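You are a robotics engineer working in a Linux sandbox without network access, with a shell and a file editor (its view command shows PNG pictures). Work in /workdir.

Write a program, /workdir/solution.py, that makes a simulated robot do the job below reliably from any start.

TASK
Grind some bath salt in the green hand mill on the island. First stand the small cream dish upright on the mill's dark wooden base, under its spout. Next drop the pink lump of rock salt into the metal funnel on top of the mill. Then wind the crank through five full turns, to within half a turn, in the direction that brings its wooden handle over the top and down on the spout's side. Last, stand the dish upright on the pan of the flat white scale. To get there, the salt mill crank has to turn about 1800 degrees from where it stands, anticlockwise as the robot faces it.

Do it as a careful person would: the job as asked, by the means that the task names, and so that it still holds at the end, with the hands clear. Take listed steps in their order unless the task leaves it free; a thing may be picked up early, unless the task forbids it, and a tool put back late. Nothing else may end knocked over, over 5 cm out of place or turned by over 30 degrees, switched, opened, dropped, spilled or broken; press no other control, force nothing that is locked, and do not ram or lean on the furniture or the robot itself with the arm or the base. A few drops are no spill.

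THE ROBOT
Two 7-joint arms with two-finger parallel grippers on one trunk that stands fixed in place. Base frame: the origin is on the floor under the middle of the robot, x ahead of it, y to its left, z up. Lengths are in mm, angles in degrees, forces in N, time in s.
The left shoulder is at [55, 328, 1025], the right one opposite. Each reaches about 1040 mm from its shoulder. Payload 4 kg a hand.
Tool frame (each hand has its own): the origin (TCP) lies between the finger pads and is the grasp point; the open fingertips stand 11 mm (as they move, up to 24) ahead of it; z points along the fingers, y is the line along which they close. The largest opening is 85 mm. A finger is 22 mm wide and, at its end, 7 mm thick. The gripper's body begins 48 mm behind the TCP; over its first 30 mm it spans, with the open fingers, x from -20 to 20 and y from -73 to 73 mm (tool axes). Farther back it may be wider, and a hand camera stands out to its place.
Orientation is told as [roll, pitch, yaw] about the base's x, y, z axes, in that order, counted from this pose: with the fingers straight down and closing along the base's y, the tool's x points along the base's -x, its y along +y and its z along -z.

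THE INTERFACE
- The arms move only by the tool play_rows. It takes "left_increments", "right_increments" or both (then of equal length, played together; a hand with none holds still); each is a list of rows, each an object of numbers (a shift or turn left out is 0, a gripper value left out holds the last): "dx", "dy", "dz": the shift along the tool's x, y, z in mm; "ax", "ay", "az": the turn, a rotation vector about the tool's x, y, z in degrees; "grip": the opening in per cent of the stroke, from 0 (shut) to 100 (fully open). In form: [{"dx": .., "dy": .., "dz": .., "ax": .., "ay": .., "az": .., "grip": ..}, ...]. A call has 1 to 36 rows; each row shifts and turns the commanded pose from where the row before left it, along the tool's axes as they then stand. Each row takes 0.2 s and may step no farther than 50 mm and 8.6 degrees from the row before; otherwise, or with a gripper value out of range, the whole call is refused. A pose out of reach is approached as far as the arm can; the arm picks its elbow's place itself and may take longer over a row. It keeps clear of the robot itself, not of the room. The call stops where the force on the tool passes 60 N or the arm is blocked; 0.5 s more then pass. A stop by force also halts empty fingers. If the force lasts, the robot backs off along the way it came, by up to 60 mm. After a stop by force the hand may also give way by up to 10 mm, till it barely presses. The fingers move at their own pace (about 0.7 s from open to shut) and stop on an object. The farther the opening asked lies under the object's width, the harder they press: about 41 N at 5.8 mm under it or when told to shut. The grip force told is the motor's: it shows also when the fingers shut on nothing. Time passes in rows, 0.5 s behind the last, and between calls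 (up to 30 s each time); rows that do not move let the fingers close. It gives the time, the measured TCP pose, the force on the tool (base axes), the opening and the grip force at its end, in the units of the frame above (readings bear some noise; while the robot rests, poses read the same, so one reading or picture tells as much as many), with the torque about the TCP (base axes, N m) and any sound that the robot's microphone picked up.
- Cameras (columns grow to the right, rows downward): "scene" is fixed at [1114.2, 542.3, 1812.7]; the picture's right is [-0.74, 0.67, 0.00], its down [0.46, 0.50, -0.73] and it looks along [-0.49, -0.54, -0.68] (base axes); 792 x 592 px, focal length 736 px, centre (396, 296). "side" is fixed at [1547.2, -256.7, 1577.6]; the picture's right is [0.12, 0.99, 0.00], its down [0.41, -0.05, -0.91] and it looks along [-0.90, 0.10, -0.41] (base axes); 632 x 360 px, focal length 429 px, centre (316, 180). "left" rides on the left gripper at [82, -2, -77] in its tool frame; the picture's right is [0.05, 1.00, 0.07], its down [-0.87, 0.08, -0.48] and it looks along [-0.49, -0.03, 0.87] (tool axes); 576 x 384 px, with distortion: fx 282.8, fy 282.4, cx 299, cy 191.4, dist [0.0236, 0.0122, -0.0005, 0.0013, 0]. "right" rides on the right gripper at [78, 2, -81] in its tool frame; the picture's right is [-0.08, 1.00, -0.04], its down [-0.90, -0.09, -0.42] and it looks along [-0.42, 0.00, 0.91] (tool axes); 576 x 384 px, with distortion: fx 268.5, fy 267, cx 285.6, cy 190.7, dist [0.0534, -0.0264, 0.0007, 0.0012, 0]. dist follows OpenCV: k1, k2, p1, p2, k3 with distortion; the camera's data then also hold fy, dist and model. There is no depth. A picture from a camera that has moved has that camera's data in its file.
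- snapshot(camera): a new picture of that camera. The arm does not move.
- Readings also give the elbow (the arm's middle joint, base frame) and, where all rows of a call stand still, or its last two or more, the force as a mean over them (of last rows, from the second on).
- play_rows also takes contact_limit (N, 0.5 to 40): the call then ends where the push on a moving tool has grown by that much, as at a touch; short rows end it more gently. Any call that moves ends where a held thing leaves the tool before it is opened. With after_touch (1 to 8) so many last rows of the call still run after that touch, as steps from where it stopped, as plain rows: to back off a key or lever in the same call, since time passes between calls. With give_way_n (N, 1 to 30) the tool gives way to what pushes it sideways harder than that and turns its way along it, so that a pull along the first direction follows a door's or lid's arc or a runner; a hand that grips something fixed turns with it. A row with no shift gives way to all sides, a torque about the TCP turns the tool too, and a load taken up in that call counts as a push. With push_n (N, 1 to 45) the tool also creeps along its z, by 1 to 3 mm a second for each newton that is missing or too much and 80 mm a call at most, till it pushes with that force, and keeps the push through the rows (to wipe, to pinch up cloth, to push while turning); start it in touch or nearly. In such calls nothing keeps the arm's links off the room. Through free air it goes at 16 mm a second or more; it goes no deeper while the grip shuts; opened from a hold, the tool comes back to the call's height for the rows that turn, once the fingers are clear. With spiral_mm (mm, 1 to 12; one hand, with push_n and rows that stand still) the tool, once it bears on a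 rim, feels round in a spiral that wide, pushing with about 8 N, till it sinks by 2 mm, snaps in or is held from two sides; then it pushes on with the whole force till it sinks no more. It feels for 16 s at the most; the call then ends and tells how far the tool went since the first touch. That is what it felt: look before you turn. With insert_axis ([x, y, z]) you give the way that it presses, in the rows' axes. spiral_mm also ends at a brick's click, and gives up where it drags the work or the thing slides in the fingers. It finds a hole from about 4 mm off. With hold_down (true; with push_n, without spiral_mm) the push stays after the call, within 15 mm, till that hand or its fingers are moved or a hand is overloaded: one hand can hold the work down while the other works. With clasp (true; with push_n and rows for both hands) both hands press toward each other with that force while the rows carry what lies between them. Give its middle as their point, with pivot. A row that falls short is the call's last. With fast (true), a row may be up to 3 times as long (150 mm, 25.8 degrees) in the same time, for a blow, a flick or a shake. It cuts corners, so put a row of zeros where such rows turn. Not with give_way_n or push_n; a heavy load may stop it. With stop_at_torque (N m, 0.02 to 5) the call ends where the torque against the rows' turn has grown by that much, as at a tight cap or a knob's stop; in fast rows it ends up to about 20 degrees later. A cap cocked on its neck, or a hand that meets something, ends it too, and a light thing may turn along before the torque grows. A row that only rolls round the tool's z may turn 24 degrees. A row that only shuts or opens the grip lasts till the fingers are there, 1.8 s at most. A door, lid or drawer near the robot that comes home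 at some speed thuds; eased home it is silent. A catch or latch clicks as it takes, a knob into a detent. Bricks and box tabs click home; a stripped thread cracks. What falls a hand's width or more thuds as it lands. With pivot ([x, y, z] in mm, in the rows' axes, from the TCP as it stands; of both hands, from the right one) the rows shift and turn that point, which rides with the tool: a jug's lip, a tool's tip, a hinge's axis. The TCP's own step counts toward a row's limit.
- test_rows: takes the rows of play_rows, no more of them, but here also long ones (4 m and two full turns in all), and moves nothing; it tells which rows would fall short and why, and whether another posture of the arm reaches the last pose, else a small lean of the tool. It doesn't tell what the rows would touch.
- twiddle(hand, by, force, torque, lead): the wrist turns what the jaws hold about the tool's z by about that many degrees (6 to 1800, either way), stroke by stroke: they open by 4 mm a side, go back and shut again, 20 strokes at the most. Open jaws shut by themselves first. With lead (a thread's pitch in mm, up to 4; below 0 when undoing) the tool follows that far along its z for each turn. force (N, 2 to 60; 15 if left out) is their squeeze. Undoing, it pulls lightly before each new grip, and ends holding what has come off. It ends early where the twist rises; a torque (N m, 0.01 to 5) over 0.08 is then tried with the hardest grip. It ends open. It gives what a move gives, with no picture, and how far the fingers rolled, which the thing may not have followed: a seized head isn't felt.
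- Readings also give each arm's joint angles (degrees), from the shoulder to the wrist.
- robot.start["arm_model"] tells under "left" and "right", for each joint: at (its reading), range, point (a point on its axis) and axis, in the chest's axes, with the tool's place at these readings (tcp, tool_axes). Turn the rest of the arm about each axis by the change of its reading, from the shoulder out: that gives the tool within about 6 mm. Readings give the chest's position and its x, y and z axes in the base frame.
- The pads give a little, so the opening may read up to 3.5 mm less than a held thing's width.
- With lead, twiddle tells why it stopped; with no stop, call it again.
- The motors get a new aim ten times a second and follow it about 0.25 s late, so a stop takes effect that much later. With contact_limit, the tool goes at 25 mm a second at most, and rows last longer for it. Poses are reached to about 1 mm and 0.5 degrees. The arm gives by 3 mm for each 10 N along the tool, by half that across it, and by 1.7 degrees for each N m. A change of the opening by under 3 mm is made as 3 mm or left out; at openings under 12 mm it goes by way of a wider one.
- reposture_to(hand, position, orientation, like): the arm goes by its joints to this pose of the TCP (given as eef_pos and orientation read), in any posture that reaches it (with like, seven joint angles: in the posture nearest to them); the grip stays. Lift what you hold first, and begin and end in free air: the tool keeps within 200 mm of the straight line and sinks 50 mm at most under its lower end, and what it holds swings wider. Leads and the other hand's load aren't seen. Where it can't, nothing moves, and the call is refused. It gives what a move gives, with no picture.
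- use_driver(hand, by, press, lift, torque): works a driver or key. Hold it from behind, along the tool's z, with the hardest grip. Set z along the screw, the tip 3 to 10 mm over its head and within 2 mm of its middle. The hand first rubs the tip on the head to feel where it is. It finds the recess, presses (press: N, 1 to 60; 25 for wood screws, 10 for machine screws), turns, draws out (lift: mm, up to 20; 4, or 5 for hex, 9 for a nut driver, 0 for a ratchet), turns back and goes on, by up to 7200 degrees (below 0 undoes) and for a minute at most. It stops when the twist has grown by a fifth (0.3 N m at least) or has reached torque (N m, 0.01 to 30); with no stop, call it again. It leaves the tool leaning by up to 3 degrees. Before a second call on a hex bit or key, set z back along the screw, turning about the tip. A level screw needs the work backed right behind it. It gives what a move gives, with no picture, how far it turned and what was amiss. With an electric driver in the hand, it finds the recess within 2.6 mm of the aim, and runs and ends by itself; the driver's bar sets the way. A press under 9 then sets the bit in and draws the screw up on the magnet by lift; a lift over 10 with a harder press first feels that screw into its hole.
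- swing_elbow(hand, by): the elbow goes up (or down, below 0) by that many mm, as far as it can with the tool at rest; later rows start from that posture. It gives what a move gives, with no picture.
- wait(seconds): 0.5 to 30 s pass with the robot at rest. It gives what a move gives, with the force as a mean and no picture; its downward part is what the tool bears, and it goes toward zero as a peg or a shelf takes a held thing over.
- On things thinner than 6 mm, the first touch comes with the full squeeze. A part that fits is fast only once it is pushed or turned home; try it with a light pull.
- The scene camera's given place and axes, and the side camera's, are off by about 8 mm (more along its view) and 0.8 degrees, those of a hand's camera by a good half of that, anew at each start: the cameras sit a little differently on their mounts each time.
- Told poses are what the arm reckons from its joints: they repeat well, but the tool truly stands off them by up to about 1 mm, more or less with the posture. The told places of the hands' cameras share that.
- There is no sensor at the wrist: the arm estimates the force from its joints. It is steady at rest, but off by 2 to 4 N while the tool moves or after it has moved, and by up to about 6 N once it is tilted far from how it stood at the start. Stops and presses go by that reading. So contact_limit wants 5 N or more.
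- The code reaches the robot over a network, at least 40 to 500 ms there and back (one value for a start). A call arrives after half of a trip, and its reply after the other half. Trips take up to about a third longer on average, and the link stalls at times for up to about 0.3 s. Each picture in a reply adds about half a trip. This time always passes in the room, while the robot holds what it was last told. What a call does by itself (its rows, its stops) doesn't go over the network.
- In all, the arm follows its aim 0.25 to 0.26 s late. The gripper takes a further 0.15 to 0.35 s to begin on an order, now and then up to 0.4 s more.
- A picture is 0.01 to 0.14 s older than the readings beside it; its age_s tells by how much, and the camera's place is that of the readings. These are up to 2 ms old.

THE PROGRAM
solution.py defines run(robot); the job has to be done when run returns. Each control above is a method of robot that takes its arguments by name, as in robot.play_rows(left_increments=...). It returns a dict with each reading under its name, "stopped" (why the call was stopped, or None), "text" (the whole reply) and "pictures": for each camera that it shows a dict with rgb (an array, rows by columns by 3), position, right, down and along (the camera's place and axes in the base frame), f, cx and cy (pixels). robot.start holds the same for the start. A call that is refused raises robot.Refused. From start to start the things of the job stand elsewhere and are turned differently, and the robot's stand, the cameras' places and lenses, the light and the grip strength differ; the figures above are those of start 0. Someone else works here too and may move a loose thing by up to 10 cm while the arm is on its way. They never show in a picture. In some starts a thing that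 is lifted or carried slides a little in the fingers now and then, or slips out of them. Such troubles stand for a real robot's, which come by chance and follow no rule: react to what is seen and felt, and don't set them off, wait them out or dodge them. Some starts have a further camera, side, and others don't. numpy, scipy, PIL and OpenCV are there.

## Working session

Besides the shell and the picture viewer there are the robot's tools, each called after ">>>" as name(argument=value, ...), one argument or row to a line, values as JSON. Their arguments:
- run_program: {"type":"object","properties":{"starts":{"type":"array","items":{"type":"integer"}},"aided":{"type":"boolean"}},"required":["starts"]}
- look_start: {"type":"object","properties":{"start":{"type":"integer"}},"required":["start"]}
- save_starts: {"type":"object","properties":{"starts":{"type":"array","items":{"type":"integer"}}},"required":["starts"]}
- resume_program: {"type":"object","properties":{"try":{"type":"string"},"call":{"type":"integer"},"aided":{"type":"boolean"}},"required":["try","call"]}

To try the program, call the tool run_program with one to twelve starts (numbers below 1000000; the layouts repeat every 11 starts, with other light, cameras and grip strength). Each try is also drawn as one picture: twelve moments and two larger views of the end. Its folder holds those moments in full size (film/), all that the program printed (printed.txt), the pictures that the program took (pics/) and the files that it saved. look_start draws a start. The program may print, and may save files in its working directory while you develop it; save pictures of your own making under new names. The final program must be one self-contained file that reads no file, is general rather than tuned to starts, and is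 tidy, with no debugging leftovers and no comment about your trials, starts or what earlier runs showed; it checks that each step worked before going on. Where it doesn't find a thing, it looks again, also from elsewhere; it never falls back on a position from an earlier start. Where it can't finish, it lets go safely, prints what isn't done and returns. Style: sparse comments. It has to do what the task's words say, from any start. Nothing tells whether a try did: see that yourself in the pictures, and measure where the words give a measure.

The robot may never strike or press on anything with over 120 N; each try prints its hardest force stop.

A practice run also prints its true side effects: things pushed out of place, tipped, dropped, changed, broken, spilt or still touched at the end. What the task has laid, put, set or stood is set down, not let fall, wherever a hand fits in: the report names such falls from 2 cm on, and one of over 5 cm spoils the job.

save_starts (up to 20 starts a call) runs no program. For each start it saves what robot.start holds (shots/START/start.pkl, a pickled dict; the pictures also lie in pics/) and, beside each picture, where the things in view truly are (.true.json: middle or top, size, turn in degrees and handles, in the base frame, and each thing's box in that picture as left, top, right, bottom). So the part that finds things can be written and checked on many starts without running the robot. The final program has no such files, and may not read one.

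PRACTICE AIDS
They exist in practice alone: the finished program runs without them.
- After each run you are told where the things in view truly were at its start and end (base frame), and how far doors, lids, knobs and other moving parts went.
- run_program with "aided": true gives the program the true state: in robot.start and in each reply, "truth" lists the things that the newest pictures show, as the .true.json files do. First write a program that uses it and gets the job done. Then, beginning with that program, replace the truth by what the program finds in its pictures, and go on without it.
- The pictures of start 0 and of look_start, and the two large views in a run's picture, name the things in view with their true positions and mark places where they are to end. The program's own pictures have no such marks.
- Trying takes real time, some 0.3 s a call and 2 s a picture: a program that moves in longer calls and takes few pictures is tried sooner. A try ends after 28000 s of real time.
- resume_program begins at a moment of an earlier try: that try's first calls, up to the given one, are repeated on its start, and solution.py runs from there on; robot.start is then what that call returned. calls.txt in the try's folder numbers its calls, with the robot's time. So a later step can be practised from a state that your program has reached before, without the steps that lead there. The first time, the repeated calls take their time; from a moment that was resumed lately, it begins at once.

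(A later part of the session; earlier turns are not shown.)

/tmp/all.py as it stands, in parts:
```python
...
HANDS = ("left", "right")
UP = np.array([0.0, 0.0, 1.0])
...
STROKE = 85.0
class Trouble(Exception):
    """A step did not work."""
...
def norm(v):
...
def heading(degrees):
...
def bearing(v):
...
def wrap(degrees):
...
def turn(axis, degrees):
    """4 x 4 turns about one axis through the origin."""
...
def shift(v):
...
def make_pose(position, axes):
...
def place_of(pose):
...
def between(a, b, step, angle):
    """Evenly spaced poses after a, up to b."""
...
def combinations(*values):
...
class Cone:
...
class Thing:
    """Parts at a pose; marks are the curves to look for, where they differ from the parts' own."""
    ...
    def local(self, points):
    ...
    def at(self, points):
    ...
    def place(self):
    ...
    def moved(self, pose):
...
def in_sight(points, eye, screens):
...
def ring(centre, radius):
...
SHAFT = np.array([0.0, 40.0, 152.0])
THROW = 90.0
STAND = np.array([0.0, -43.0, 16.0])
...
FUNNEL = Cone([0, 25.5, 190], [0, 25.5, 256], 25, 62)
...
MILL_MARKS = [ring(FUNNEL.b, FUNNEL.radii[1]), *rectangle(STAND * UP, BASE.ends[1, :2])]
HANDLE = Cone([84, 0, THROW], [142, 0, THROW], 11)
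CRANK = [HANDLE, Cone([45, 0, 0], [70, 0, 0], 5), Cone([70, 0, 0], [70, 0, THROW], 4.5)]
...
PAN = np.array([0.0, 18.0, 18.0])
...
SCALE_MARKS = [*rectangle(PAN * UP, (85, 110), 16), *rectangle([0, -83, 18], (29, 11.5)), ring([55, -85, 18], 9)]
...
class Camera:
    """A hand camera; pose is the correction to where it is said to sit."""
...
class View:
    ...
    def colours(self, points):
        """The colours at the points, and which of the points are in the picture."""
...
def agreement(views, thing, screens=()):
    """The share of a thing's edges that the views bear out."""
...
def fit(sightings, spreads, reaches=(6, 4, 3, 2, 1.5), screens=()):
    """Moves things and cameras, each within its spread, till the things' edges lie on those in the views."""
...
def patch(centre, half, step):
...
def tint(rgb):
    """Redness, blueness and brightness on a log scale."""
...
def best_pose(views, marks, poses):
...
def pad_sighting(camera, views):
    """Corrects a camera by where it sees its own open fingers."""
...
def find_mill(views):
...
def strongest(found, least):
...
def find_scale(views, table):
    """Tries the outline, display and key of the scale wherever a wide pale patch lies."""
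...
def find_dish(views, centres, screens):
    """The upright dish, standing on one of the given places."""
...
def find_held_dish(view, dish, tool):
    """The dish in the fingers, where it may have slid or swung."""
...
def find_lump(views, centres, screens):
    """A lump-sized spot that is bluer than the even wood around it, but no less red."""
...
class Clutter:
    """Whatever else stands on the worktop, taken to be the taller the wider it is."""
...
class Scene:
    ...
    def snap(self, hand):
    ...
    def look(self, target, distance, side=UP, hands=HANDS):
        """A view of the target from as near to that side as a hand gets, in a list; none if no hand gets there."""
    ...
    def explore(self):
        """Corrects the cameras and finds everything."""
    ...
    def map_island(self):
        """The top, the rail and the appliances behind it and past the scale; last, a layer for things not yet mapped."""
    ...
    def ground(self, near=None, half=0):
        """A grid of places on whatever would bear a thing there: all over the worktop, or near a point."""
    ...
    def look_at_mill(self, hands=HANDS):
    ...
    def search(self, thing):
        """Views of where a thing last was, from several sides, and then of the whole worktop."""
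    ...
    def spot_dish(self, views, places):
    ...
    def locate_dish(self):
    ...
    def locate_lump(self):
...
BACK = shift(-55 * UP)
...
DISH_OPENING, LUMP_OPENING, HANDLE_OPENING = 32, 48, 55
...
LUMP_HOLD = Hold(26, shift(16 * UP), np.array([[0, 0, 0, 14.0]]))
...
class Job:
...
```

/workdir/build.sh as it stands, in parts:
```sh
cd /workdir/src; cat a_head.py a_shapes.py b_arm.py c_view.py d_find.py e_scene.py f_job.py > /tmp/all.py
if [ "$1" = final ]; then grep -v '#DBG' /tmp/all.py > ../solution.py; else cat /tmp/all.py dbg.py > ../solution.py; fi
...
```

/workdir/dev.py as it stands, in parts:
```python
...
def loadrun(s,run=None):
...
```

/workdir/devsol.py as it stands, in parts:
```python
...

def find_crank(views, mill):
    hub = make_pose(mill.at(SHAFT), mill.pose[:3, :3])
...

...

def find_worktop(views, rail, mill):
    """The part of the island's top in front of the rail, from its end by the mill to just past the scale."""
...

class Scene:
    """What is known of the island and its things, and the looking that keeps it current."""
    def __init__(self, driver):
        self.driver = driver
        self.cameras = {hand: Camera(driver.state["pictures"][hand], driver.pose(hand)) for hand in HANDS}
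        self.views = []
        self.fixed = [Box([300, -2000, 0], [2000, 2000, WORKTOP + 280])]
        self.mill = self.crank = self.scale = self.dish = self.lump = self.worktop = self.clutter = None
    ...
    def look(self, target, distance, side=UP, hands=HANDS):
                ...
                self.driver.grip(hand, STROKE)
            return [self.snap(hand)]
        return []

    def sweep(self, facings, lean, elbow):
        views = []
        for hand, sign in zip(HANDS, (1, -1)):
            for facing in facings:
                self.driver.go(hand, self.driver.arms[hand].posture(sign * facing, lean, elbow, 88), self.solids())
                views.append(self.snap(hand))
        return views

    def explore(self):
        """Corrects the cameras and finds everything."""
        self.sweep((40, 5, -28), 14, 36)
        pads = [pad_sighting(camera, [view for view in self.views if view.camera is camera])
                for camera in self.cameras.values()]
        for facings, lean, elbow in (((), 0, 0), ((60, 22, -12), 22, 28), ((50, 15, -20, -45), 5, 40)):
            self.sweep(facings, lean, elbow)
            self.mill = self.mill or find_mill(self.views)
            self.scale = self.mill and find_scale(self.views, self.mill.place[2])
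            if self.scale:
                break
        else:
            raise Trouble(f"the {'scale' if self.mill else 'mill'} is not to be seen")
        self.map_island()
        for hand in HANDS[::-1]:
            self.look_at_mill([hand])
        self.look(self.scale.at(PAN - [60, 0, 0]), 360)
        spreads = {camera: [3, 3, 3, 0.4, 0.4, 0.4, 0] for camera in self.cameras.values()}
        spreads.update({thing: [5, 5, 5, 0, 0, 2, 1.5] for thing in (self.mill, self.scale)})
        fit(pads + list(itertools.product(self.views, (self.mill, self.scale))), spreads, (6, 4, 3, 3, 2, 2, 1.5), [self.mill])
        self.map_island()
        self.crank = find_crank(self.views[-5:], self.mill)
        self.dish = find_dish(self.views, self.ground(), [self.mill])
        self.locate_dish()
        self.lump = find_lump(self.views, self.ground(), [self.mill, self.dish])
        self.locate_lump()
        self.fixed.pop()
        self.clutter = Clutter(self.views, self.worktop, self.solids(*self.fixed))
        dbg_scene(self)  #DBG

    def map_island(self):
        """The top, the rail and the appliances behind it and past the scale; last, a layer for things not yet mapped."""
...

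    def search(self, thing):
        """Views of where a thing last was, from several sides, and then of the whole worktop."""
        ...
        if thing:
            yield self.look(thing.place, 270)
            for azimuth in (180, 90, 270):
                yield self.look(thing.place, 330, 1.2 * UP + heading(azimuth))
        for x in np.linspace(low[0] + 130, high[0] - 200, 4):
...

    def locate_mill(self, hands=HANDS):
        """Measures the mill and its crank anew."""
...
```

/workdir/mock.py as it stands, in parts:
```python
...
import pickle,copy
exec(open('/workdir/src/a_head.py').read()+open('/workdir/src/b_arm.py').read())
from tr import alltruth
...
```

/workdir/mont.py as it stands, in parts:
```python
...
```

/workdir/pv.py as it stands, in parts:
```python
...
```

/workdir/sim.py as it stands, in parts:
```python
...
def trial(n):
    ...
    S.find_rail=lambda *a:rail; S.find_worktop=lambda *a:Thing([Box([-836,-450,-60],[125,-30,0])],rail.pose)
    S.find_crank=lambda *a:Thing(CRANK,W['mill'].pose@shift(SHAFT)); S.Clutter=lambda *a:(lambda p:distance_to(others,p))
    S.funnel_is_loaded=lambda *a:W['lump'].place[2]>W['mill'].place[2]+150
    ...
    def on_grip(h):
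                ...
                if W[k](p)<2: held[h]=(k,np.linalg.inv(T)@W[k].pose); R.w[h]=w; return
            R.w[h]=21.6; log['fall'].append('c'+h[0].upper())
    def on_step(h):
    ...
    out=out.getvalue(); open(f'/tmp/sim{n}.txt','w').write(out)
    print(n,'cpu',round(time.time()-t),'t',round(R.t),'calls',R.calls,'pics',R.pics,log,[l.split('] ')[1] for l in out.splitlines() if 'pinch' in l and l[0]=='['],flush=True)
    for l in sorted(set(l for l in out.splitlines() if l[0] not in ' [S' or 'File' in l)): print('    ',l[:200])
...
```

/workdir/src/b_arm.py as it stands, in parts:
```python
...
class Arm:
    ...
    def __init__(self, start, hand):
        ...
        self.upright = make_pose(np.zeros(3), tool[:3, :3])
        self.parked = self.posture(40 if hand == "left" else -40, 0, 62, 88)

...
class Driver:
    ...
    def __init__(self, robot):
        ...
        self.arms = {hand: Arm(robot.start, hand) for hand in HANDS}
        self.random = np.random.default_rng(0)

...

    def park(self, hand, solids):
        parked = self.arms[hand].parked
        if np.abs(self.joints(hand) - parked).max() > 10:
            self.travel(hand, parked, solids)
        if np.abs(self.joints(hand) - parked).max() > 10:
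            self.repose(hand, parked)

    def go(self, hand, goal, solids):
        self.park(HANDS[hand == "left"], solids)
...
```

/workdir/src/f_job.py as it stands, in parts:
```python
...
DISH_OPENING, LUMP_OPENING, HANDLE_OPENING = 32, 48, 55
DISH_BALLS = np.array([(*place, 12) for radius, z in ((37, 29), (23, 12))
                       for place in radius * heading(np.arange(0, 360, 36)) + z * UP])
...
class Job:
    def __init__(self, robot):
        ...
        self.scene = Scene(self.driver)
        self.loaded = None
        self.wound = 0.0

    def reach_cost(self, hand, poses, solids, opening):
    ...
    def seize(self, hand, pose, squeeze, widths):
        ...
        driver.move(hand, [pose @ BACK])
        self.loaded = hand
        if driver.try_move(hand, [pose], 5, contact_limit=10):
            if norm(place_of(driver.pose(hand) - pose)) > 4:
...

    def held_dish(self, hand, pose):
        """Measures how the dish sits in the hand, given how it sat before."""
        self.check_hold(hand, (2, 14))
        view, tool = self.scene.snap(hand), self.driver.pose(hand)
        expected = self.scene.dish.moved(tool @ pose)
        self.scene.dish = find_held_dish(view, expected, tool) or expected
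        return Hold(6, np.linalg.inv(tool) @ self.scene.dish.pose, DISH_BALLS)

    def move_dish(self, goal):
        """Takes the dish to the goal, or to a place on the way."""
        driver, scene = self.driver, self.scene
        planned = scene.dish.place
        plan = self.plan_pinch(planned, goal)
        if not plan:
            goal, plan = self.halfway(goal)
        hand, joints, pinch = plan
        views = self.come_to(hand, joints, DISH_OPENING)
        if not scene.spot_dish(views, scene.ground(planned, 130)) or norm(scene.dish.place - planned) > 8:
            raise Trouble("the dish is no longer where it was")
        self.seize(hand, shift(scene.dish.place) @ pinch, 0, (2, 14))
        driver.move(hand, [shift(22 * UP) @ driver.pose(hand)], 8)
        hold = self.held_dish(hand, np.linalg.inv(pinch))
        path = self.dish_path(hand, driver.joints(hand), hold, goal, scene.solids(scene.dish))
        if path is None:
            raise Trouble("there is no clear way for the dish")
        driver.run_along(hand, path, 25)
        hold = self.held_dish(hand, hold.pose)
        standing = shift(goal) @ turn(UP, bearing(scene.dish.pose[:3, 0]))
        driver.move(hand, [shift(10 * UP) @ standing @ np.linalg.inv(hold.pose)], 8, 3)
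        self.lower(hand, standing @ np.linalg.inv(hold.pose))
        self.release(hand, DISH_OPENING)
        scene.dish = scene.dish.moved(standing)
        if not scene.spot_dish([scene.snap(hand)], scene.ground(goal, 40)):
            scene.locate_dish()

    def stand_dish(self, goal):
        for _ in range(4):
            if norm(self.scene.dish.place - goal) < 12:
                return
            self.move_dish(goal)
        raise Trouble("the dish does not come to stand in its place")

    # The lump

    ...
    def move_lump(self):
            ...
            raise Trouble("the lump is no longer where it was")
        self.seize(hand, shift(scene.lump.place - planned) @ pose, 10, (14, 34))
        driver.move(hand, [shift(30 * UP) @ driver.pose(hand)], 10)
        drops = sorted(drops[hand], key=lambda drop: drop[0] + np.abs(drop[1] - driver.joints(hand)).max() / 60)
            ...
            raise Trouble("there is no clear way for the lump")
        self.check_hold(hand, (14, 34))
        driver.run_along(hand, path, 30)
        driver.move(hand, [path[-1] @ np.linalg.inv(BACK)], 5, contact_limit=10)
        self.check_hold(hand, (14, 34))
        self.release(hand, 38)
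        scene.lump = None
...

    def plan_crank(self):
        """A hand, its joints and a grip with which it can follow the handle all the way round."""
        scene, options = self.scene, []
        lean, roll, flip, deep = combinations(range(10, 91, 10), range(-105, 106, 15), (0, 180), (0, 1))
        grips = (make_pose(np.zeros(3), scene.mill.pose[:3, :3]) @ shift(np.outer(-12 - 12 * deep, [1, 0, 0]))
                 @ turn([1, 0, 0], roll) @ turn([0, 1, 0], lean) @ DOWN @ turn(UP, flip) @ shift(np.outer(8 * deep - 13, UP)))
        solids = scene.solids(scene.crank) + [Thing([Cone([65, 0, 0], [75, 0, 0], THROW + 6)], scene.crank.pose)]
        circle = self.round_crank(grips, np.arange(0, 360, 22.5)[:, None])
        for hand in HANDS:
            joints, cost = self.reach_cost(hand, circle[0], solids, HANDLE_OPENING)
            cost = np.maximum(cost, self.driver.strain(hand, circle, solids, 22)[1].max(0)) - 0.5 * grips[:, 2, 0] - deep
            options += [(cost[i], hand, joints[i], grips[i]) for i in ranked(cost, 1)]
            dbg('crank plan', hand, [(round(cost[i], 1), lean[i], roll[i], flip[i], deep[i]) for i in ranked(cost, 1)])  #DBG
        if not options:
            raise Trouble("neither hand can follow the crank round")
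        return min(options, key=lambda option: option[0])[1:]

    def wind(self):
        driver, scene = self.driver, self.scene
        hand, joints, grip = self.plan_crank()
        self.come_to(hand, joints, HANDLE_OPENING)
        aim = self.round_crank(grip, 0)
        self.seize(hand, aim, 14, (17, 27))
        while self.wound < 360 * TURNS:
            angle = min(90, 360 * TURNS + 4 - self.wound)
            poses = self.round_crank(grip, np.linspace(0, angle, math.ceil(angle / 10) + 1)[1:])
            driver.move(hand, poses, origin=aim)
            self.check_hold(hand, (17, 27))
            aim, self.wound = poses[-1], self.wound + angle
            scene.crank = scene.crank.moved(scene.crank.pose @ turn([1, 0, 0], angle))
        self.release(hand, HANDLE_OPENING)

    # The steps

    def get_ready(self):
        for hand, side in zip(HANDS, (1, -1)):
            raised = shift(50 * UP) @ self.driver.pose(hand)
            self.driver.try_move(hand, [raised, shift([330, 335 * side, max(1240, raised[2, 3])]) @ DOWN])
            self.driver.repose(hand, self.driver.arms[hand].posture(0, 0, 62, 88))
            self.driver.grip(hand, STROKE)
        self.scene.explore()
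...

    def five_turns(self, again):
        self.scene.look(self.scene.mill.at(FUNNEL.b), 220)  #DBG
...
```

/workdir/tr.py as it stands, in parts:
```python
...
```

```bash
cd /workdir && python3 - <<'E'
s=open('src/f_job.py').read()
a=s.index('    def plan_crank(self):'); b=s.index('    # The steps')
s=s[:a]+'''    def plan_crank(self):
        """A hand, its joints and a grip with which it can follow the handle all the way round."""
        scene, options = self.scene, []
        lean, roll, flip, inward, ahead = combinations(range(10, 91, 10), range(-105, 106, 15), (0, 180), (12, 24), (6, 12))
        grips = (make_pose(np.zeros(3), scene.mill.pose[:3, :3]) @ shift(np.outer(-inward, [1, 0, 0]))
                 @ turn([1, 0, 0], roll) @ turn([0, 1, 0], lean) @ DOWN @ turn(UP, flip) @ shift(np.outer(-ahead, UP)))
        pad_left = (fingertip(22) - ahead) * np.cos(np.radians(lean)) + 11 * np.sin(np.radians(lean)) - 5
        solids = scene.solids(scene.crank) + [Thing([Cone([65, 0, 0], [75, 0, 0], THROW + 6)], scene.crank.pose)]
        for hand in HANDS:
            joints, cost = self.reach_cost(hand, self.round_crank(grips, 0), solids, HANDLE_OPENING)
            for angle in range(0, 360, 20):
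                fine = np.isfinite(cost)
                cost[fine] = np.maximum(cost[fine], self.driver.strain(hand, self.round_crank(grips[fine], angle), solids, 27)[1])
            cost += 40 / pad_left - inward / 40 - 0.5 * grips[:, 2, 0]
            options += [(cost[i], hand, joints[i], grips[i]) for i in ranked(cost, 1)]
            dbg('crank plan', hand, [(round(cost[i], 1), lean[i], roll[i], flip[i], inward[i], ahead[i]) for i in ranked(cost, 1)])  #DBG
        if not options:
            raise Trouble("neither hand can follow the crank round")
        return min(options, key=lambda option: option[0])[1:]

    def pinched_stroke(self, hand, poses, width):
        driver = self.driver
        driver.grip(hand, width - 2)
        self.check_hold(hand, (width - 1.2, width + 3))
        origin = poses[0]
        # The handle's turning in the fingers can be mistaken for its loss.
        while "left the tool" in (driver.try_move(hand, poses[1:], origin=origin) or ""):
            origin = driver.pose(hand)
            poses = poses[min(norm(place_of(poses - origin)).argmin(), len(poses) - 2):]
        self.check_hold(hand, (width - 1.2, width + 3))
        driver.grip(hand, width + SLACK)

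    def wind(self):
        """Slack fingers push the handle where it moves across them. Where it moves along them they pinch it,
        in short strokes, because it turns with the crank and so rolls along their pads."""
        driver, scene = self.driver, self.scene
        hand, joints, grip = self.plan_crank()
        self.come_to(hand, joints, HANDLE_OPENING)
        aim = self.round_crank(grip, 0)
        self.seize(hand, aim, 16, (18, 28))
        width = driver.opening(hand)
        driver.grip(hand, width + SLACK)
        slot = np.cross(scene.crank.pose[:3, 0], grip[:3, 1])
        while self.wound < 360 * TURNS:
            _, y, z = slot @ scene.crank.pose[:3, :3]
            phase = math.degrees(math.atan2(y, z)) % 180
            end, pinched = next(stroke for stroke in STROKES if stroke[0] > phase + 5)
            angles = np.linspace(0, min(end - phase, 360 * TURNS + 8 - self.wound), 8)
            poses = self.round_crank(grip, angles)
            if pinched:
                poses = shift(np.outer(np.sign(y) * width / 2 * np.radians(angles.mean() - angles), slot)) @ poses
                driver.move(hand, poses[:1], 5, origin=aim)
                self.pinched_stroke(hand, poses, width)
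            else:
                driver.move(hand, poses[1:], origin=aim)
            aim, self.wound = poses[-1], self.wound + angles[-1]
            scene.crank = scene.crank.moved(scene.crank.pose @ turn([1, 0, 0], angles[-1]))
            dbg('stroke', round(self.wound), pinched, place_of(driver.pose(hand) - aim) @ scene.mill.pose[:3, :3])  #DBG
            if norm(place_of(driver.pose(hand) - aim)) > 10:
                raise Trouble("the crank does not follow the hand")
        self.release(hand, HANDLE_OPENING)

'''+s[b:]
s=s.replace('''DISH_BALLS =''','''SLACK = 5
STROKES = ((50, False), (102, True), (155, True), (230, False))  # in each half turn: its end, and whether to pinch
DISH_BALLS =''',1)
open('src/f_job.py','w').write(s)
s=open('src/b_arm.py').read()
s=s.replace('self.posture(40 if hand == "left" else -40, 0, 62, 88)','self.posture(40 if hand == "left" else -40, -8, 70, 88)')
open('src/b_arm.py','w').write(s)
E
sh build.sh; cat simall.sh; grep -n repose runs/008_start33/printed.txt | cut -c1-150 | head -12; python3 pv.py 3 0.8 35:3,4,5,9,10,16
```

```text
export OMP_NUM_THREADS=1 OPENBLAS_NUM_THREADS=1; sh build.sh; seq $1 $2 | xargs -P2 -n1 python3 sim.py 2>&1 | sed "s/pinch //g; s/'//g"
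2:   10.0 L repose [492.0, 328.7, 1325.3] F [1.8, -2.5, -1.4] w 85.2 0.1 q [-21, 0, -21, 62, 0, 88, 0]  
5:   21.0 R repose [492.2, -328.7, 1324.9] F [0.3, 1.7, 0.2] w 85.2 0.1 q [14, 0, 13, 63, 0, 88, 0]  
8:   27.3 R repose [392.6, -607.4, 1324.6] F [0.5, 1.8, 0.6] w 85.2 0.0 q [-7, -1, 32, 63, 1, 88, 0]  
12:   34.5 R repose [391.6, -606.2, 1325.6] F [0.4, 1.1, 1.5] w 85.2 0.1 q [-7, -1, 32, 63, 1, 88, 0]  
16:   42.5 R repose [392.1, -606.4, 1325.2] F [1.6, 1.8, 0.6] w 85.2 0.1 q [-7, -1, 32, 63, 1, 88, -1]  
20:   53.4 L repose [392.3, 607.1, 1324.8] F [3.0, -2.6, -1.2] w 85.2 0.0 q [-30, 0, 11, 63, 0, 88, 0]  
24:   58.8 L repose [392.3, 607.0, 1325.3] F [2.3, -3.0, 2.1] w 85.2 0.1 q [-29, 0, 10, 62, 0, 89, 0]  
28:   65.3 L repose [391.9, 607.0, 1325.3] F [1.6, -3.0, -0.1] w 85.2 0.1 q [-30, 0, 11, 63, 0, 88, 0]  
34:   79.7 L repose [392.5, 606.8, 1325.3] F [2.0, -1.4, -1.1] w 85.2 0.1 q [-29, 0, 10, 62, 0, 89, 0]  
38:   85.8 L repose [391.7, 606.9, 1325.2] F [2.1, -3.1, -1.1] w 85.2 0.2 q [-30, -1, 11, 63, 0, 88, 0]  
42:   99.9 R repose [392.2, -606.7, 1324.5] F [1.2, 1.0, 0.3] w 85.2 0.0 q [-15, -1, 24, 63, 1, 88, 0]  
46:   106.7 R repose [391.8, -606.3, 1325.4] F [0.0, 2.1, 0.1] w 85.2 0.0 q [-15, -1, 24, 63, 1, 88, 0]  
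```

View /workdir/v/a.png

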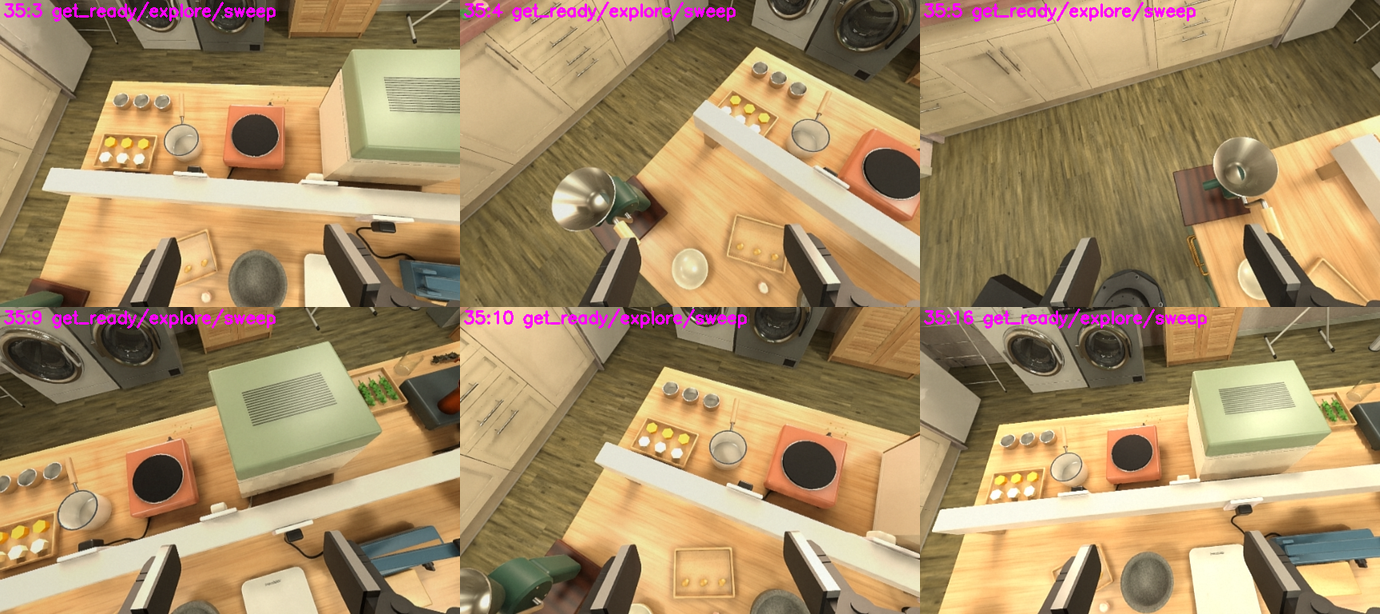

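```bash
cd /workdir && grep PIC runs/008_start33/printed.txt | awk '{print $2,$3,$4}' | sed 's/five_turns/ft/; s/get_ready.explore/ex/' | tr '\n' ';' ; cat > t11.py <<'E'
from dev import *
ims=[]
for a in sys.argv[1:]:
    s,ii=a.split(':'); V=loadrun(s,'008' if s=='33' else None)
    for i in map(int,ii.split(',')):
        v=V[i]; m=v.th['mill']
        P=m.at(patch(np.array([0,25.5,205]),40,0.4)); c,sh=v.colours(P)
        ok=in_sight(P[::5,::5],v.eye,[Thing([funnel_wall],m.pose)])
        im=np.clip(c,0,255).astype(np.uint8).copy(); cv2.circle(im,(100,100),40,(255,0,255),1); im[::5,::5][~ok]=(0,0,255); cv2.putText(im,f'{s}:{i}',(4,16),0,.6,(255,0,255),2); ims.append(im)
mont(ims,'v/a.png',6,1.0)
E
python3 t11.py 33:17,18,19,23,27,31
```

```text
0 left ex/sweep;1 left ex/sweep;2 left ex/sweep;3 right ex/sweep;4 right ex/sweep;5 right ex/sweep;6 right ex/look_at_mill/look;7 right ex/look_at_mill/look;8 left ex/look_at_mill/look;9 left ex/look_at_mill/look;10 right ex/look;11 right ex/locate_dish/search/look;12 right ex/locate_lump/search/look;13 left dish_under_spout/stand_dish/move_dish/come_to;14 left dish_under_spout/stand_dish/move_dish/held_dish;15 left dish_under_spout/stand_dish/move_dish/held_dish;16 left dish_under_spout/stand_dish/move_dish;17 right lump_in_funnel/move_lump/come_to;18 right lump_in_funnel/move_lump;19 left ft/look;20 left ft/locate_mill/look_at_mill/look;21 right ft/locate_mill/look_at_mill/look;22 right ft/wind/come_to;23 left ft/look;24 left ft/locate_mill/look_at_mill/look;25 right ft/locate_mill/look_at_mill/look;26 right ft/wind/come_to;27 left ft/look;28 left ft/locate_mill/look_at_mill/look;29 right ft/locate_mill/look_at_mill/look;30 right ft/wind/come_to;31 left ft/look;32 left ft/locate_mill/look_at_mill/look;33 left ft/locate_mill/look_at_mill/look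;34 right ft/wind/come_to;
```

View /workdir/v/a.png

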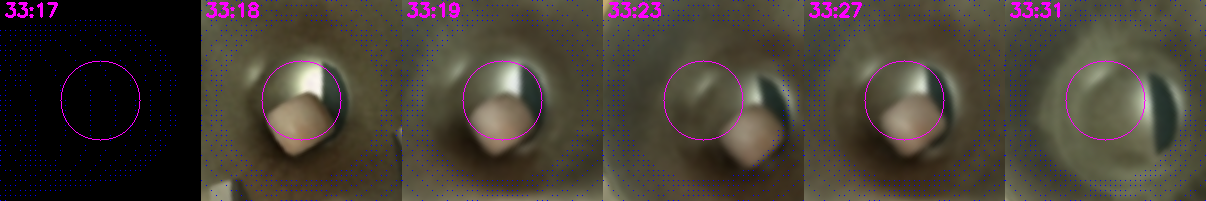

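```bash
cd /workdir && python3 - <<'E'
def sub(f,*pairs):
    s=open(f).read()
    for a,b in zip(pairs[::2],pairs[1::2]):
        assert s.count(a)==1,(f,a,s.count(a)); s=s.replace(a,b)
    open(f,'w').write(s)
def cut(f,a,b,new):
    s=open(f).read(); i=s.index(a); j=s.index(b,i) if b else len(s); open(f,'w').write(s[:i]+new+s[j:])
open('ed.py','w').write('''def sub(f,*pairs):
    f='/workdir/src/'+f+'.py'; s=open(f).read()
    for a,b in zip(pairs[::2],pairs[1::2]):
        assert s.count(a)==1,(f,a,s.count(a)); s=s.replace(a,b)
    open(f,'w').write(s)
def cut(f,a,b,new):
    f='/workdir/src/'+f+'.py'; s=open(f).read(); i=s.index(a); j=s.index(b,i) if b else len(s); open(f,'w').write(s[:i]+new+s[j:])
''')
from ed import *
cut('b_arm','    def park(self','    def go(self','''    def park(self, hand, solids):
        arm = self.arms[hand]
        if len(between(self.pose(hand), arm.forward(arm.parked)[0], 20, 10)) > 1:
            self.travel(hand, arm.parked, solids)
        if np.abs(self.joints(hand) - arm.parked).max() > 15:
            self.repose(hand, arm.parked)

''')
sub('d_find','def find_crank(views, mill):','''def find_again(views, thing, marks, screens=()):
    """The thing where it was, or where it has been moved to nearby."""
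    poses = thing.pose @ shift(patch(0 * UP, 112, 7))[:, :, None] @ turn(UP, np.arange(-30, 31, 5))
    found = []
    for pose, handicap in ((thing.pose, 0), (None, 0.08)):
        near = thing.moved(best_pose(views, marks, poses) if pose is None else pose)
        fit([(view, near) for view in views], {near: [4, 4, 0, 0, 0, 2, 0]}, screens=screens)
        found.append((agreement(views, near, screens) - handicap, near))
        dbg('again', round(found[-1][0], 2), near.place - thing.place)  #DBG
        if strongest(found, 0.48):
            break
    return strongest(found, 0.33)


def find_crank(views, mill):''',
'def find_worktop(','''def funnel_is_loaded(view, mill):
    """Whether something both redder and brighter than the metal lies in the funnel."""
    points = mill.at(patch(FUNNEL.a + 18 * UP, 28, 1))
    colours, shown = view.colours(points)
    shown &= in_sight(points, view.eye, [Thing([funnel_wall], mill.pose, size=mill.size)])
    if not shown.any():
        return False
    red, _, bright = np.moveaxis(tint(colours) - np.percentile(tint(colours[shown]), 35, axis=0), -1, 0)
    pink = ndimage.binary_opening(shown & (red > 0.08) & (bright > 0.2), iterations=3)
    dbg('funnel', shown.sum(), pink.sum())  #DBG
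    return pink.sum() > 70


def find_worktop(''')
sub('e_scene','''    def sweep(self, facings, lean, elbow):''','''    def sweep(self, facings, lean, elbow, wrist):''',
'lean, elbow, 88), self','lean, elbow, wrist), self',
'''        views = []
        for hand, sign in''','''        for hand, sign in''',
'''                views.append(self.snap(hand))
        return views
''','''                self.snap(hand)
''')
cut('e_scene','    def explore(self):','    def map_island','''    def explore(self):
        """Corrects the cameras and finds everything."""
        pads = []
        for sweep in SWEEPS:
            self.sweep(*sweep)
            pads = pads or [pad_sighting(camera, [view for view in self.views if view.camera is camera])
                            for camera in self.cameras.values()]
            self.mill = self.mill or find_mill(self.views)
            self.scale = self.mill and find_scale(self.views, self.mill.place[2])
            if self.scale:
                break
        else:
            raise Trouble(f"the {'scale' if self.mill else 'mill'} is not to be seen")
        self.map_island()
        for hand in HANDS[::-1]:
            self.look_at_mill([hand])
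        self.look(self.scale.at(PAN - [60, 0, 0]), 360)
        spreads = {camera: [3, 3, 3, 0.4, 0.4, 0.4, 0] for camera in self.cameras.values()}
        spreads.update({thing: [5, 5, 5, 0, 0, 2, 1.5] for thing in (self.mill, self.scale)})
        fit(pads + list(itertools.product(self.views, (self.mill, self.scale))), spreads, (6, 4, 3, 3, 2, 2, 1.5), [self.mill])
        self.map_island()
        self.dish = find_dish(self.views, self.ground(), [self.mill])
        self.locate_dish()
        self.lump = find_lump(self.views, self.ground(), [self.mill, self.dish])
        self.locate_lump()
        self.fixed.pop()
        self.clutter = Clutter(self.views, self.worktop, self.solids(*self.fixed))
        dbg_scene(self)  #DBG

''')
sub('e_scene','class Scene:','''SWEEPS = (((48, 10, -28), 14, 36, 96), ((68, 30, -8), 4, 46, 112), ((60, 22, -12, -45), 22, 28, 84))


class Scene:''')
cut('e_scene','    def locate_mill(self',None,'''    def spot_mill(self, views):
        mill = find_again(views, self.mill, MILL_MARKS, [self.dish])
        self.mill = mill or self.mill
        return mill

    def locate_mill(self):
        """Measures the mill and its crank anew."""
        views = self.look_at_mill()
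        for azimuth in (180, 60, 300):
            crank = views and self.spot_mill(views) and find_crank(views, self.mill)
            if crank:
                self.crank = crank
                return
            views += self.look(self.mill.at(SHAFT), 450, 1.5 * UP + heading(azimuth))
        raise Trouble("the mill and its crank are not to be seen")

    def spot_scale(self, views):
        scale = find_again(views, self.scale, SCALE_MARKS, [self.dish])
        self.scale = scale or self.scale
        return scale

    def locate_scale(self):
        if not any(views and self.spot_scale(views) for views in self.search(self.scale, 340)):
            raise Trouble("the scale is not to be seen")


''')
sub('e_scene','def search(self, thing):','def search(self, thing, distance=270):','self.look(thing.place, 270)','self.look(thing.place, distance)','self.look(thing.place, 330,','self.look(thing.place, distance + 60,')
E
cat > t12.py <<'E'
from dev import *
import dev; dev.dbg=print
V=loadrun(33,'008')
for i in (6,7,8,9,10,16,18,19,20,21,23,27,31,32): print(i,funnel_is_loaded(V[i],V[i].th['mill']))
for i in (15,16,18,22,26,30): 
    t=time.time(); print(i); find_again([V[i]],V[i].th['mill'],MILL_MARKS,[V[16].th['dish'].moved(shift(18*UP*(i==15))@V[16].th['dish'].pose)]); 
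    find_again([V[i]],V[i].th['mill'].moved(shift([50,-60,0])@V[i].th['mill'].pose),MILL_MARKS,[V[16].th['dish'].moved(shift(18*UP*(i==15))@V[16].th['dish'].pose)]);
E
python3 t12.py | tr '\n' ';'
```

```text
funnel 2785 0;6 False;funnel 2396 0;7 False;funnel 2380 0;8 False;funnel 2422 0;9 False;10 False;16 False;funnel 3089 141;18 True;funnel 3089 187;19 True;funnel 2377 0;20 False;funnel 2408 0;21 False;funnel 3089 178;23 True;funnel 3090 110;27 True;funnel 3090 0;31 False;funnel 2383 224;32 True;15;again 0.49 [0.2 0.2 0. ];again 0.12 [-1.5 -0.2  0. ];again 0.41 [-49.8  60.2   0. ];16;again 0.54 [0.2 0.1 0. ];again 0.15 [-1.3 -0.8  0. ];again 0.46 [-49.8  60.1   0. ];18;again 0.55 [-0.6  0.2  0. ];again 0.13 [ 2.  -1.5  0. ];again 0.48 [-50.5  60.2   0. ];22;again 0.58 [-0.   0.2  0. ];again 0.11 [-0.1  3.7  0. ];again 0.51 [-50.   60.2   0. ];26;again 0.57 [-1.  -3.3  0. ];again 0.08 [-0.   1.1  0. ];again 0.49 [-51.1  56.8   0. ];30;again 0.53 [ 0.  -0.1  0. ];again 0.1 [-0.4  0.4  0. ];again 0.18 [-78.2  35.7   0. ];
```

```bash
cd /workdir && python3 - <<'E'
from ed import *
sub('f_job','''        self.loaded = None
        self.wound = 0.0
''','''        self.engaged = None
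        self.carrying = False
        self.wound = None
''',
'''        self.loaded = hand
''','''        self.engaged = hand
''',
'''        self.loaded = None
        self.driver.move(hand, [self.driver.pose(hand) @ BACK], 12)
''','''        self.engaged, self.carrying = None, False
        self.driver.move(hand, [self.driver.pose(hand) @ BACK], 12)

    def lift(self, hand, height):
        self.carrying = True
        self.driver.move(hand, [shift(height * UP) @ self.driver.pose(hand)], 8)

    def carry(self, hand, path, thing, hold):
        try:
            self.driver.run_along(hand, path, 25)
        finally:
            thing.pose = self.driver.pose(hand) @ hold.pose
''')
cut('f_job','    def held_dish(self','    # The lump','''    def held_dish(self, hand, pose):
        """Measures how the dish sits in the hand, given how it sat before."""
        view, tool = self.scene.snap(hand), self.driver.pose(hand)
        self.check_hold(hand, DISH_WIDTHS)
        expected = self.scene.dish.moved(tool @ pose)
        self.scene.dish = find_held_dish(view, expected, tool) or expected
        return Hold(6, np.linalg.inv(tool) @ self.scene.dish.pose, DISH_BALLS)

    def move_dish(self, goal, still_there):
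        """Takes the dish to the goal, or to a place on the way; still_there tells from views where the goal now is."""
        driver, scene = self.driver, self.scene
        planned = scene.dish.place
        plan = direct = self.plan_pinch(planned, goal)
        if not direct:
            goal, plan = self.halfway(goal)
        hand, joints, pinch = plan
        views = self.come_to(hand, joints, DISH_OPENING)
        if not scene.spot_dish(views, scene.ground(planned, 130)) or norm(scene.dish.place - planned) > 8:
            raise Trouble("the dish is no longer where it was")
        self.seize(hand, shift(scene.dish.place) @ pinch, 0, DISH_WIDTHS)
        self.lift(hand, 22)
        hold, aim = self.held_dish(hand, np.linalg.inv(pinch)), planned
        while norm(goal - aim) > 6:
            aim, path = goal, self.dish_path(hand, driver.joints(hand), hold, goal, scene.solids(scene.dish))
            if path is None:
                raise Trouble("there is no clear way for the dish")
            self.carry(hand, path, scene.dish, hold)
            hold = self.held_dish(hand, hold.pose)
            goal = still_there(scene.views[-1:]) if direct else goal
        standing = shift(goal) @ turn(UP, bearing(scene.dish.pose[:3, 0]))
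        driver.move(hand, [shift(10 * UP) @ standing @ np.linalg.inv(hold.pose)], 8, 3)
        self.lower(hand, standing @ np.linalg.inv(hold.pose))
        self.release(hand, DISH_OPENING)
        scene.dish.pose = standing
        if not scene.spot_dish([scene.snap(hand)], scene.ground(goal, 40)):
            scene.locate_dish()

    def stand_dish(self, place_in, tolerance):
        for _ in range(4):
            goal = place_in(self.scene.views[-1:])
            if norm(self.scene.dish.place - goal) < tolerance:
                return
            self.move_dish(goal, place_in)
        raise Trouble("the dish does not come to stand in its place")

''')
sub('f_job','''pose, 10, (14, 34))
        driver.move(hand, [shift(30 * UP) @ driver.pose(hand)], 10)''','''pose, 10, LUMP_WIDTHS)
        self.lift(hand, 30)''',
'''        self.check_hold(hand, (14, 34))
        driver.run_along(hand, path, 30)
''','''        self.check_hold(hand, LUMP_WIDTHS)
        self.carry(hand, path, scene.lump, LUMP_HOLD)
''',
'''        self.check_hold(hand, (14, 34))
        self.release(hand, 38)
        scene.lump = None
        scene.snap(hand)
''','''        self.check_hold(hand, LUMP_WIDTHS)
        self.release(hand, 38)
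        scene.snap(hand)  #DBG
''',
'SLACK = 5','DISH_WIDTHS, LUMP_WIDTHS, HANDLE_WIDTHS = (2, 14), (14, 36), (18, 28)\nSLACK = 5',
'aim, 16, (18, 28))','aim, 16, HANDLE_WIDTHS)',
'''        self.come_to(hand, joints, HANDLE_OPENING)
        aim = self.round_crank(grip, 0)
''','''        planned, aim = scene.mill.at(SHAFT + HANDLE.b), self.round_crank(grip, 0)
        scene.spot_mill(self.come_to(hand, joints, HANDLE_OPENING))
        if norm(scene.mill.at(SHAFT + HANDLE.b) - planned) > 5:
            raise Trouble("the mill is no longer where it was")
''')
cut('f_job','    # The steps',None,'''    # The steps; each checks its outcome, and can be taken up again after trouble.

    def survey(self, again):
        self.scene = Scene(self.driver)
        for hand, side in zip(HANDS, (1, -1)):
            if not again:
                raised = shift(50 * UP) @ self.driver.pose(hand)
                self.driver.try_move(hand, [raised, shift([330, 335 * side, max(1240, raised[2, 3])]) @ DOWN])
                self.driver.repose(hand, self.driver.arms[hand].posture(0, -8, 70, 88))
            self.driver.grip(hand, STROKE)
        self.scene.explore()

    def dish_under_spout(self, again):
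        if again:
            self.scene.locate_dish()
        self.stand_dish(self.scene.under_spout, 10)

    def lump_in_funnel(self, again):
        scene = self.scene
        if not (again and scene.lump_is_in()):
            if again:
                scene.locate_lump()
            self.move_lump()
            if not scene.lump_is_in():
                raise Trouble("the lump is not to be seen in the funnel")
        scene.lump = None

    def count_turns(self):
        """Corrects the count by how the crank is seen to stand."""
        scene = self.scene
        _, y, z = scene.crank.pose[2, :3]
        scene.locate_mill()
        seen = bearing(scene.crank.pose[2, :0:-1]) - math.degrees(math.atan2(y, z))
        self.wound = 0.0 if self.wound is None else self.wound + wrap(seen)
        dbg('wound', self.wound)  #DBG
        return self.wound / 360

    def five_turns(self, again):
        if self.count_turns() < TURNS - 0.1:
            if not self.scene.spot_dish(self.scene.views[-2:], self.scene.ground(self.scene.mill.at(STAND), 40)):
                self.scene.locate_dish()
            self.stand_dish(self.scene.under_spout, 15)
            self.wind()
            if self.count_turns() < TURNS - 0.1:
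                raise Trouble("the crank has not gone all the way")

    def dish_on_scale(self, again):
        self.scene.lump_is_in()  #DBG
        self.scene.locate_scale()
        self.scene.locate_dish()
        self.stand_dish(self.scene.on_pan, 20)

    def let_go(self):
        """Sets down whatever is still carried, opens the hand and draws it back."""
        driver, hand = self.driver, self.engaged
        if not hand:
            return
        if self.carrying and driver.opening(hand) > 2 and driver.state[f"{hand}_gripper_force"] > 5:
            height = self.scene.worktop.local(place_of(driver.pose(hand)))[2]
            driver.try_move(hand, [shift(-height * UP) @ driver.pose(hand)], 2.5, contact_limit=6)
        self.release(hand, driver.opening(hand) + 26)

    def stand_clear(self, again):
        for hand in sorted(HANDS, key=lambda hand: self.driver.pose(hand)[2, 3]):
            self.driver.park(hand, self.scene.solids())

    def achieve(self, step, attempts):
        for attempt in range(attempts):
            try:
                self.let_go()
                dbg('STEP', step.__name__, attempt)  #DBG
                step(attempt > 0)
                return True
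            except (Trouble, self.driver.robot.Refused) as trouble:
                print(f"Trouble: {trouble}.")
            except Exception:  #DBG
                import traceback; print('Trouble', traceback.format_exc()); return False  #DBG
        return False


def run(robot):
    job = Job(robot)
    steps = [(job.survey, 2, "finding the things"),
             (job.dish_under_spout, 6, "standing the dish under the spout"),
             (job.lump_in_funnel, 6, "dropping the lump into the funnel"),
             (job.five_turns, 6, "winding the crank through five turns"),
             (job.dish_on_scale, 6, "standing the dish on the scale")]
    while steps and job.achieve(*steps[0][:2]):
        steps.pop(0)
    undone = [name for _, _, name in steps] + ([] if job.achieve(job.stand_clear, 3) else ["taking the arms back"])
    print(f"Not done: {'; '.join(undone)}." if undone else "Done.")
    dbg_end(job)  #DBG
''')
sub('e_scene','''Camera(driver.state["pictures"][hand], driver.pose(hand))''','''Camera(*driver.first_pictures[hand])''',
'''    def spot_mill(self, views):''','''    def lump_is_in(self):
        for side in (UP, 5 * UP + heading(180)):
            views = self.look(self.mill.at(FUNNEL.b), 220, side)
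            self.spot_mill(views)
            if any(funnel_is_loaded(view, self.mill) for view in views):
                return True
        return False

    def under_spout(self, views):
        self.spot_mill(views)
        return self.mill.at(STAND)

    def on_pan(self, views):
        self.spot_scale(views)
        return self.scale.at(PAN)

    def spot_mill(self, views):''')
sub('b_arm','''        self.random = np''','''        self.first_pictures = {hand: (robot.start["pictures"][hand], self.pose(hand)) for hand in HANDS}
        self.random = np''')
sub('d_find','''    found = []
    for pose, handicap in ((thing.pose, 0), (None, 0.08)):''','''    views, found = [view for view in views if view.colours(ring(thing.place, 70))[1].mean() > 0.3], []
    for pose, handicap in ((thing.pose, 0), (None, 0.08)) if views else ():''')
s=open('sim.py').read()
s=s.replace("S.find_crank=lambda *a:Thing(CRANK,W['mill'].pose@shift(SHAFT));","S.find_crank=lambda *a:Thing(CRANK,W['mill'].pose@shift(SHAFT)); S.find_again=lambda v,t,*a:t;")
s=s.replace("R.w[h]=21.6; log['fall'].append('c'+h[0].upper())","R.w[h]=21.6")
s=s.replace("if 'pinch' in l and l[0]=='[']","if ('pinch' in l or 'crank plan' in l) and l[0]=='[']")
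open('sim.py','w').write(s)
E
time sh simall.sh 0 10 | sed 's/\.0//g; s/crank plan//g'
```

```text
1 cpu 12 t 416 calls 212 pics 32 {gap: 5.6, fall: [(dL, 9), (lL, 237), (dL, 11)]} [left 8 lean 32,  left [(8.4, 40, 75, 0, 12, 12)],  right [], left 10.1 lean 46]
     Done.
0 cpu 16 t 437 calls 217 pics 32 {gap: 5.7, fall: [(dL, 9), (lR, 236), (dR, 11)]} [left 8.2 lean 32,  left [(4, 40, -30, 0, 12, 6)],  right [(3.7, 50, -15, 0, 12, 6)], right 10.7 lean 46]
     Done.
2 cpu 12 t 403 calls 211 pics 32 {gap: 5.4, fall: [(dL, 9), (lR, 227), (dR, 11)]} [left 9.1 lean 46,  left [(4.9, 30, 60, 180, 12, 6)],  right [(3.8, 50, -30, 0, 12, 6)], right 8.5 lean 32]
     Done.
4 cpu 12 t 411 calls 214 pics 32 {gap: 7, fall: [(dL, 9), (lL, 227), (dR, 11)]} [left 7.1 lean 32,  left [(5, 20, 60, 180, 12, 6)],  right [], right 11.1 lean 46]
     Done.
5 cpu 11 t 355 calls 202 pics 32 {gap: 5.6, fall: [(dR, 9), (lR, 237), (dR, 11)]} [right 7.5 lean 32,  left [],  right [(4.8, 40, 30, 0, 12, 6)], right 8.3 lean 32]
     Done.
6 cpu 29 t 445 calls 222 pics 32 {gap: 1.7, fall: [(dL, 9), (lR, 247), (dR, 11)]} [left 14.5 lean 46,  left [(3.7, 50, -15, 0, 12, 6)],  right [(3.7, 50, -60, 0, 12, 6)], right 13.4 lean 61]
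     Done.
7 cpu 13 t 423 calls 215 pics 32 {gap: 7.3, fall: [(dL, 9), (lL, 226), (dR, 11)]} [left 7.8 lean 32,  left [(4.4, 20, 60, 180, 12, 6)],  right [(5, 20, 75, 180, 12, 6)], right 9 lean 32]
     Done.
8 cpu 15 t 432 calls 217 pics 32 {gap: 7.4, fall: [(dL, 9), (lL, 226), (dR, 11)]} [left 9.6 lean 32,  left [(4, 50, 15, 0, 12, 6)],  right [(3.7, 50, -15, 0, 12, 6)], right 12.9 lean 61]
     Done.
9 cpu 14 t 457 calls 221 pics 32 {gap: 6.9, fall: [(dL, 9), (lR, 247), (dR, 11)]} [left 11 lean 46,  left [(4.1, 50, 60, 0, 12, 6)],  right [(3.6, 50, -30, 0, 12, 6)], right 10.5 lean 46]
     Done.
10 cpu 12 t 417 calls 213 pics 32 {gap: 7.1, fall: [(dL, 9), (lL, 227), (dL, 11)]} [left 10 lean 32,  left [(4.1, 30, 45, 180, 12, 6)],  right [(5.5, 30, 75, 180, 12, 6)], left 10.3 lean 46]
     Done.
3 cpu 179 t 579 calls 301 pics 54 {gap: 7.3, fall: [(dR, -7), (dR, -7), (dR, 22), (dR, -7), (dR, 22), (dR, -7), (dR, 9), (lR, 227), (dR, 11)]} [right 15.9 lean 61, right 5.5 lean 19, right 17 lean 61, right 5.7 lean 19, right 17 lean 61, left 24.2 lean 61, right 4.2 lean 12, right 21.4 lean 61, left 26.2 lean 61, right 4.8 lean 12, right 21.3 lean 61,  left [(4, 50, 60, 0, 12, 6)],  right [(3.9, 50, 45, 0, 12, 6)], right 9.1 lean 32]
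     Done.
     Trouble: there is no clear way for the dish.
real	3m16.044s
user	5m18.960s
sys	0m7.810s
```

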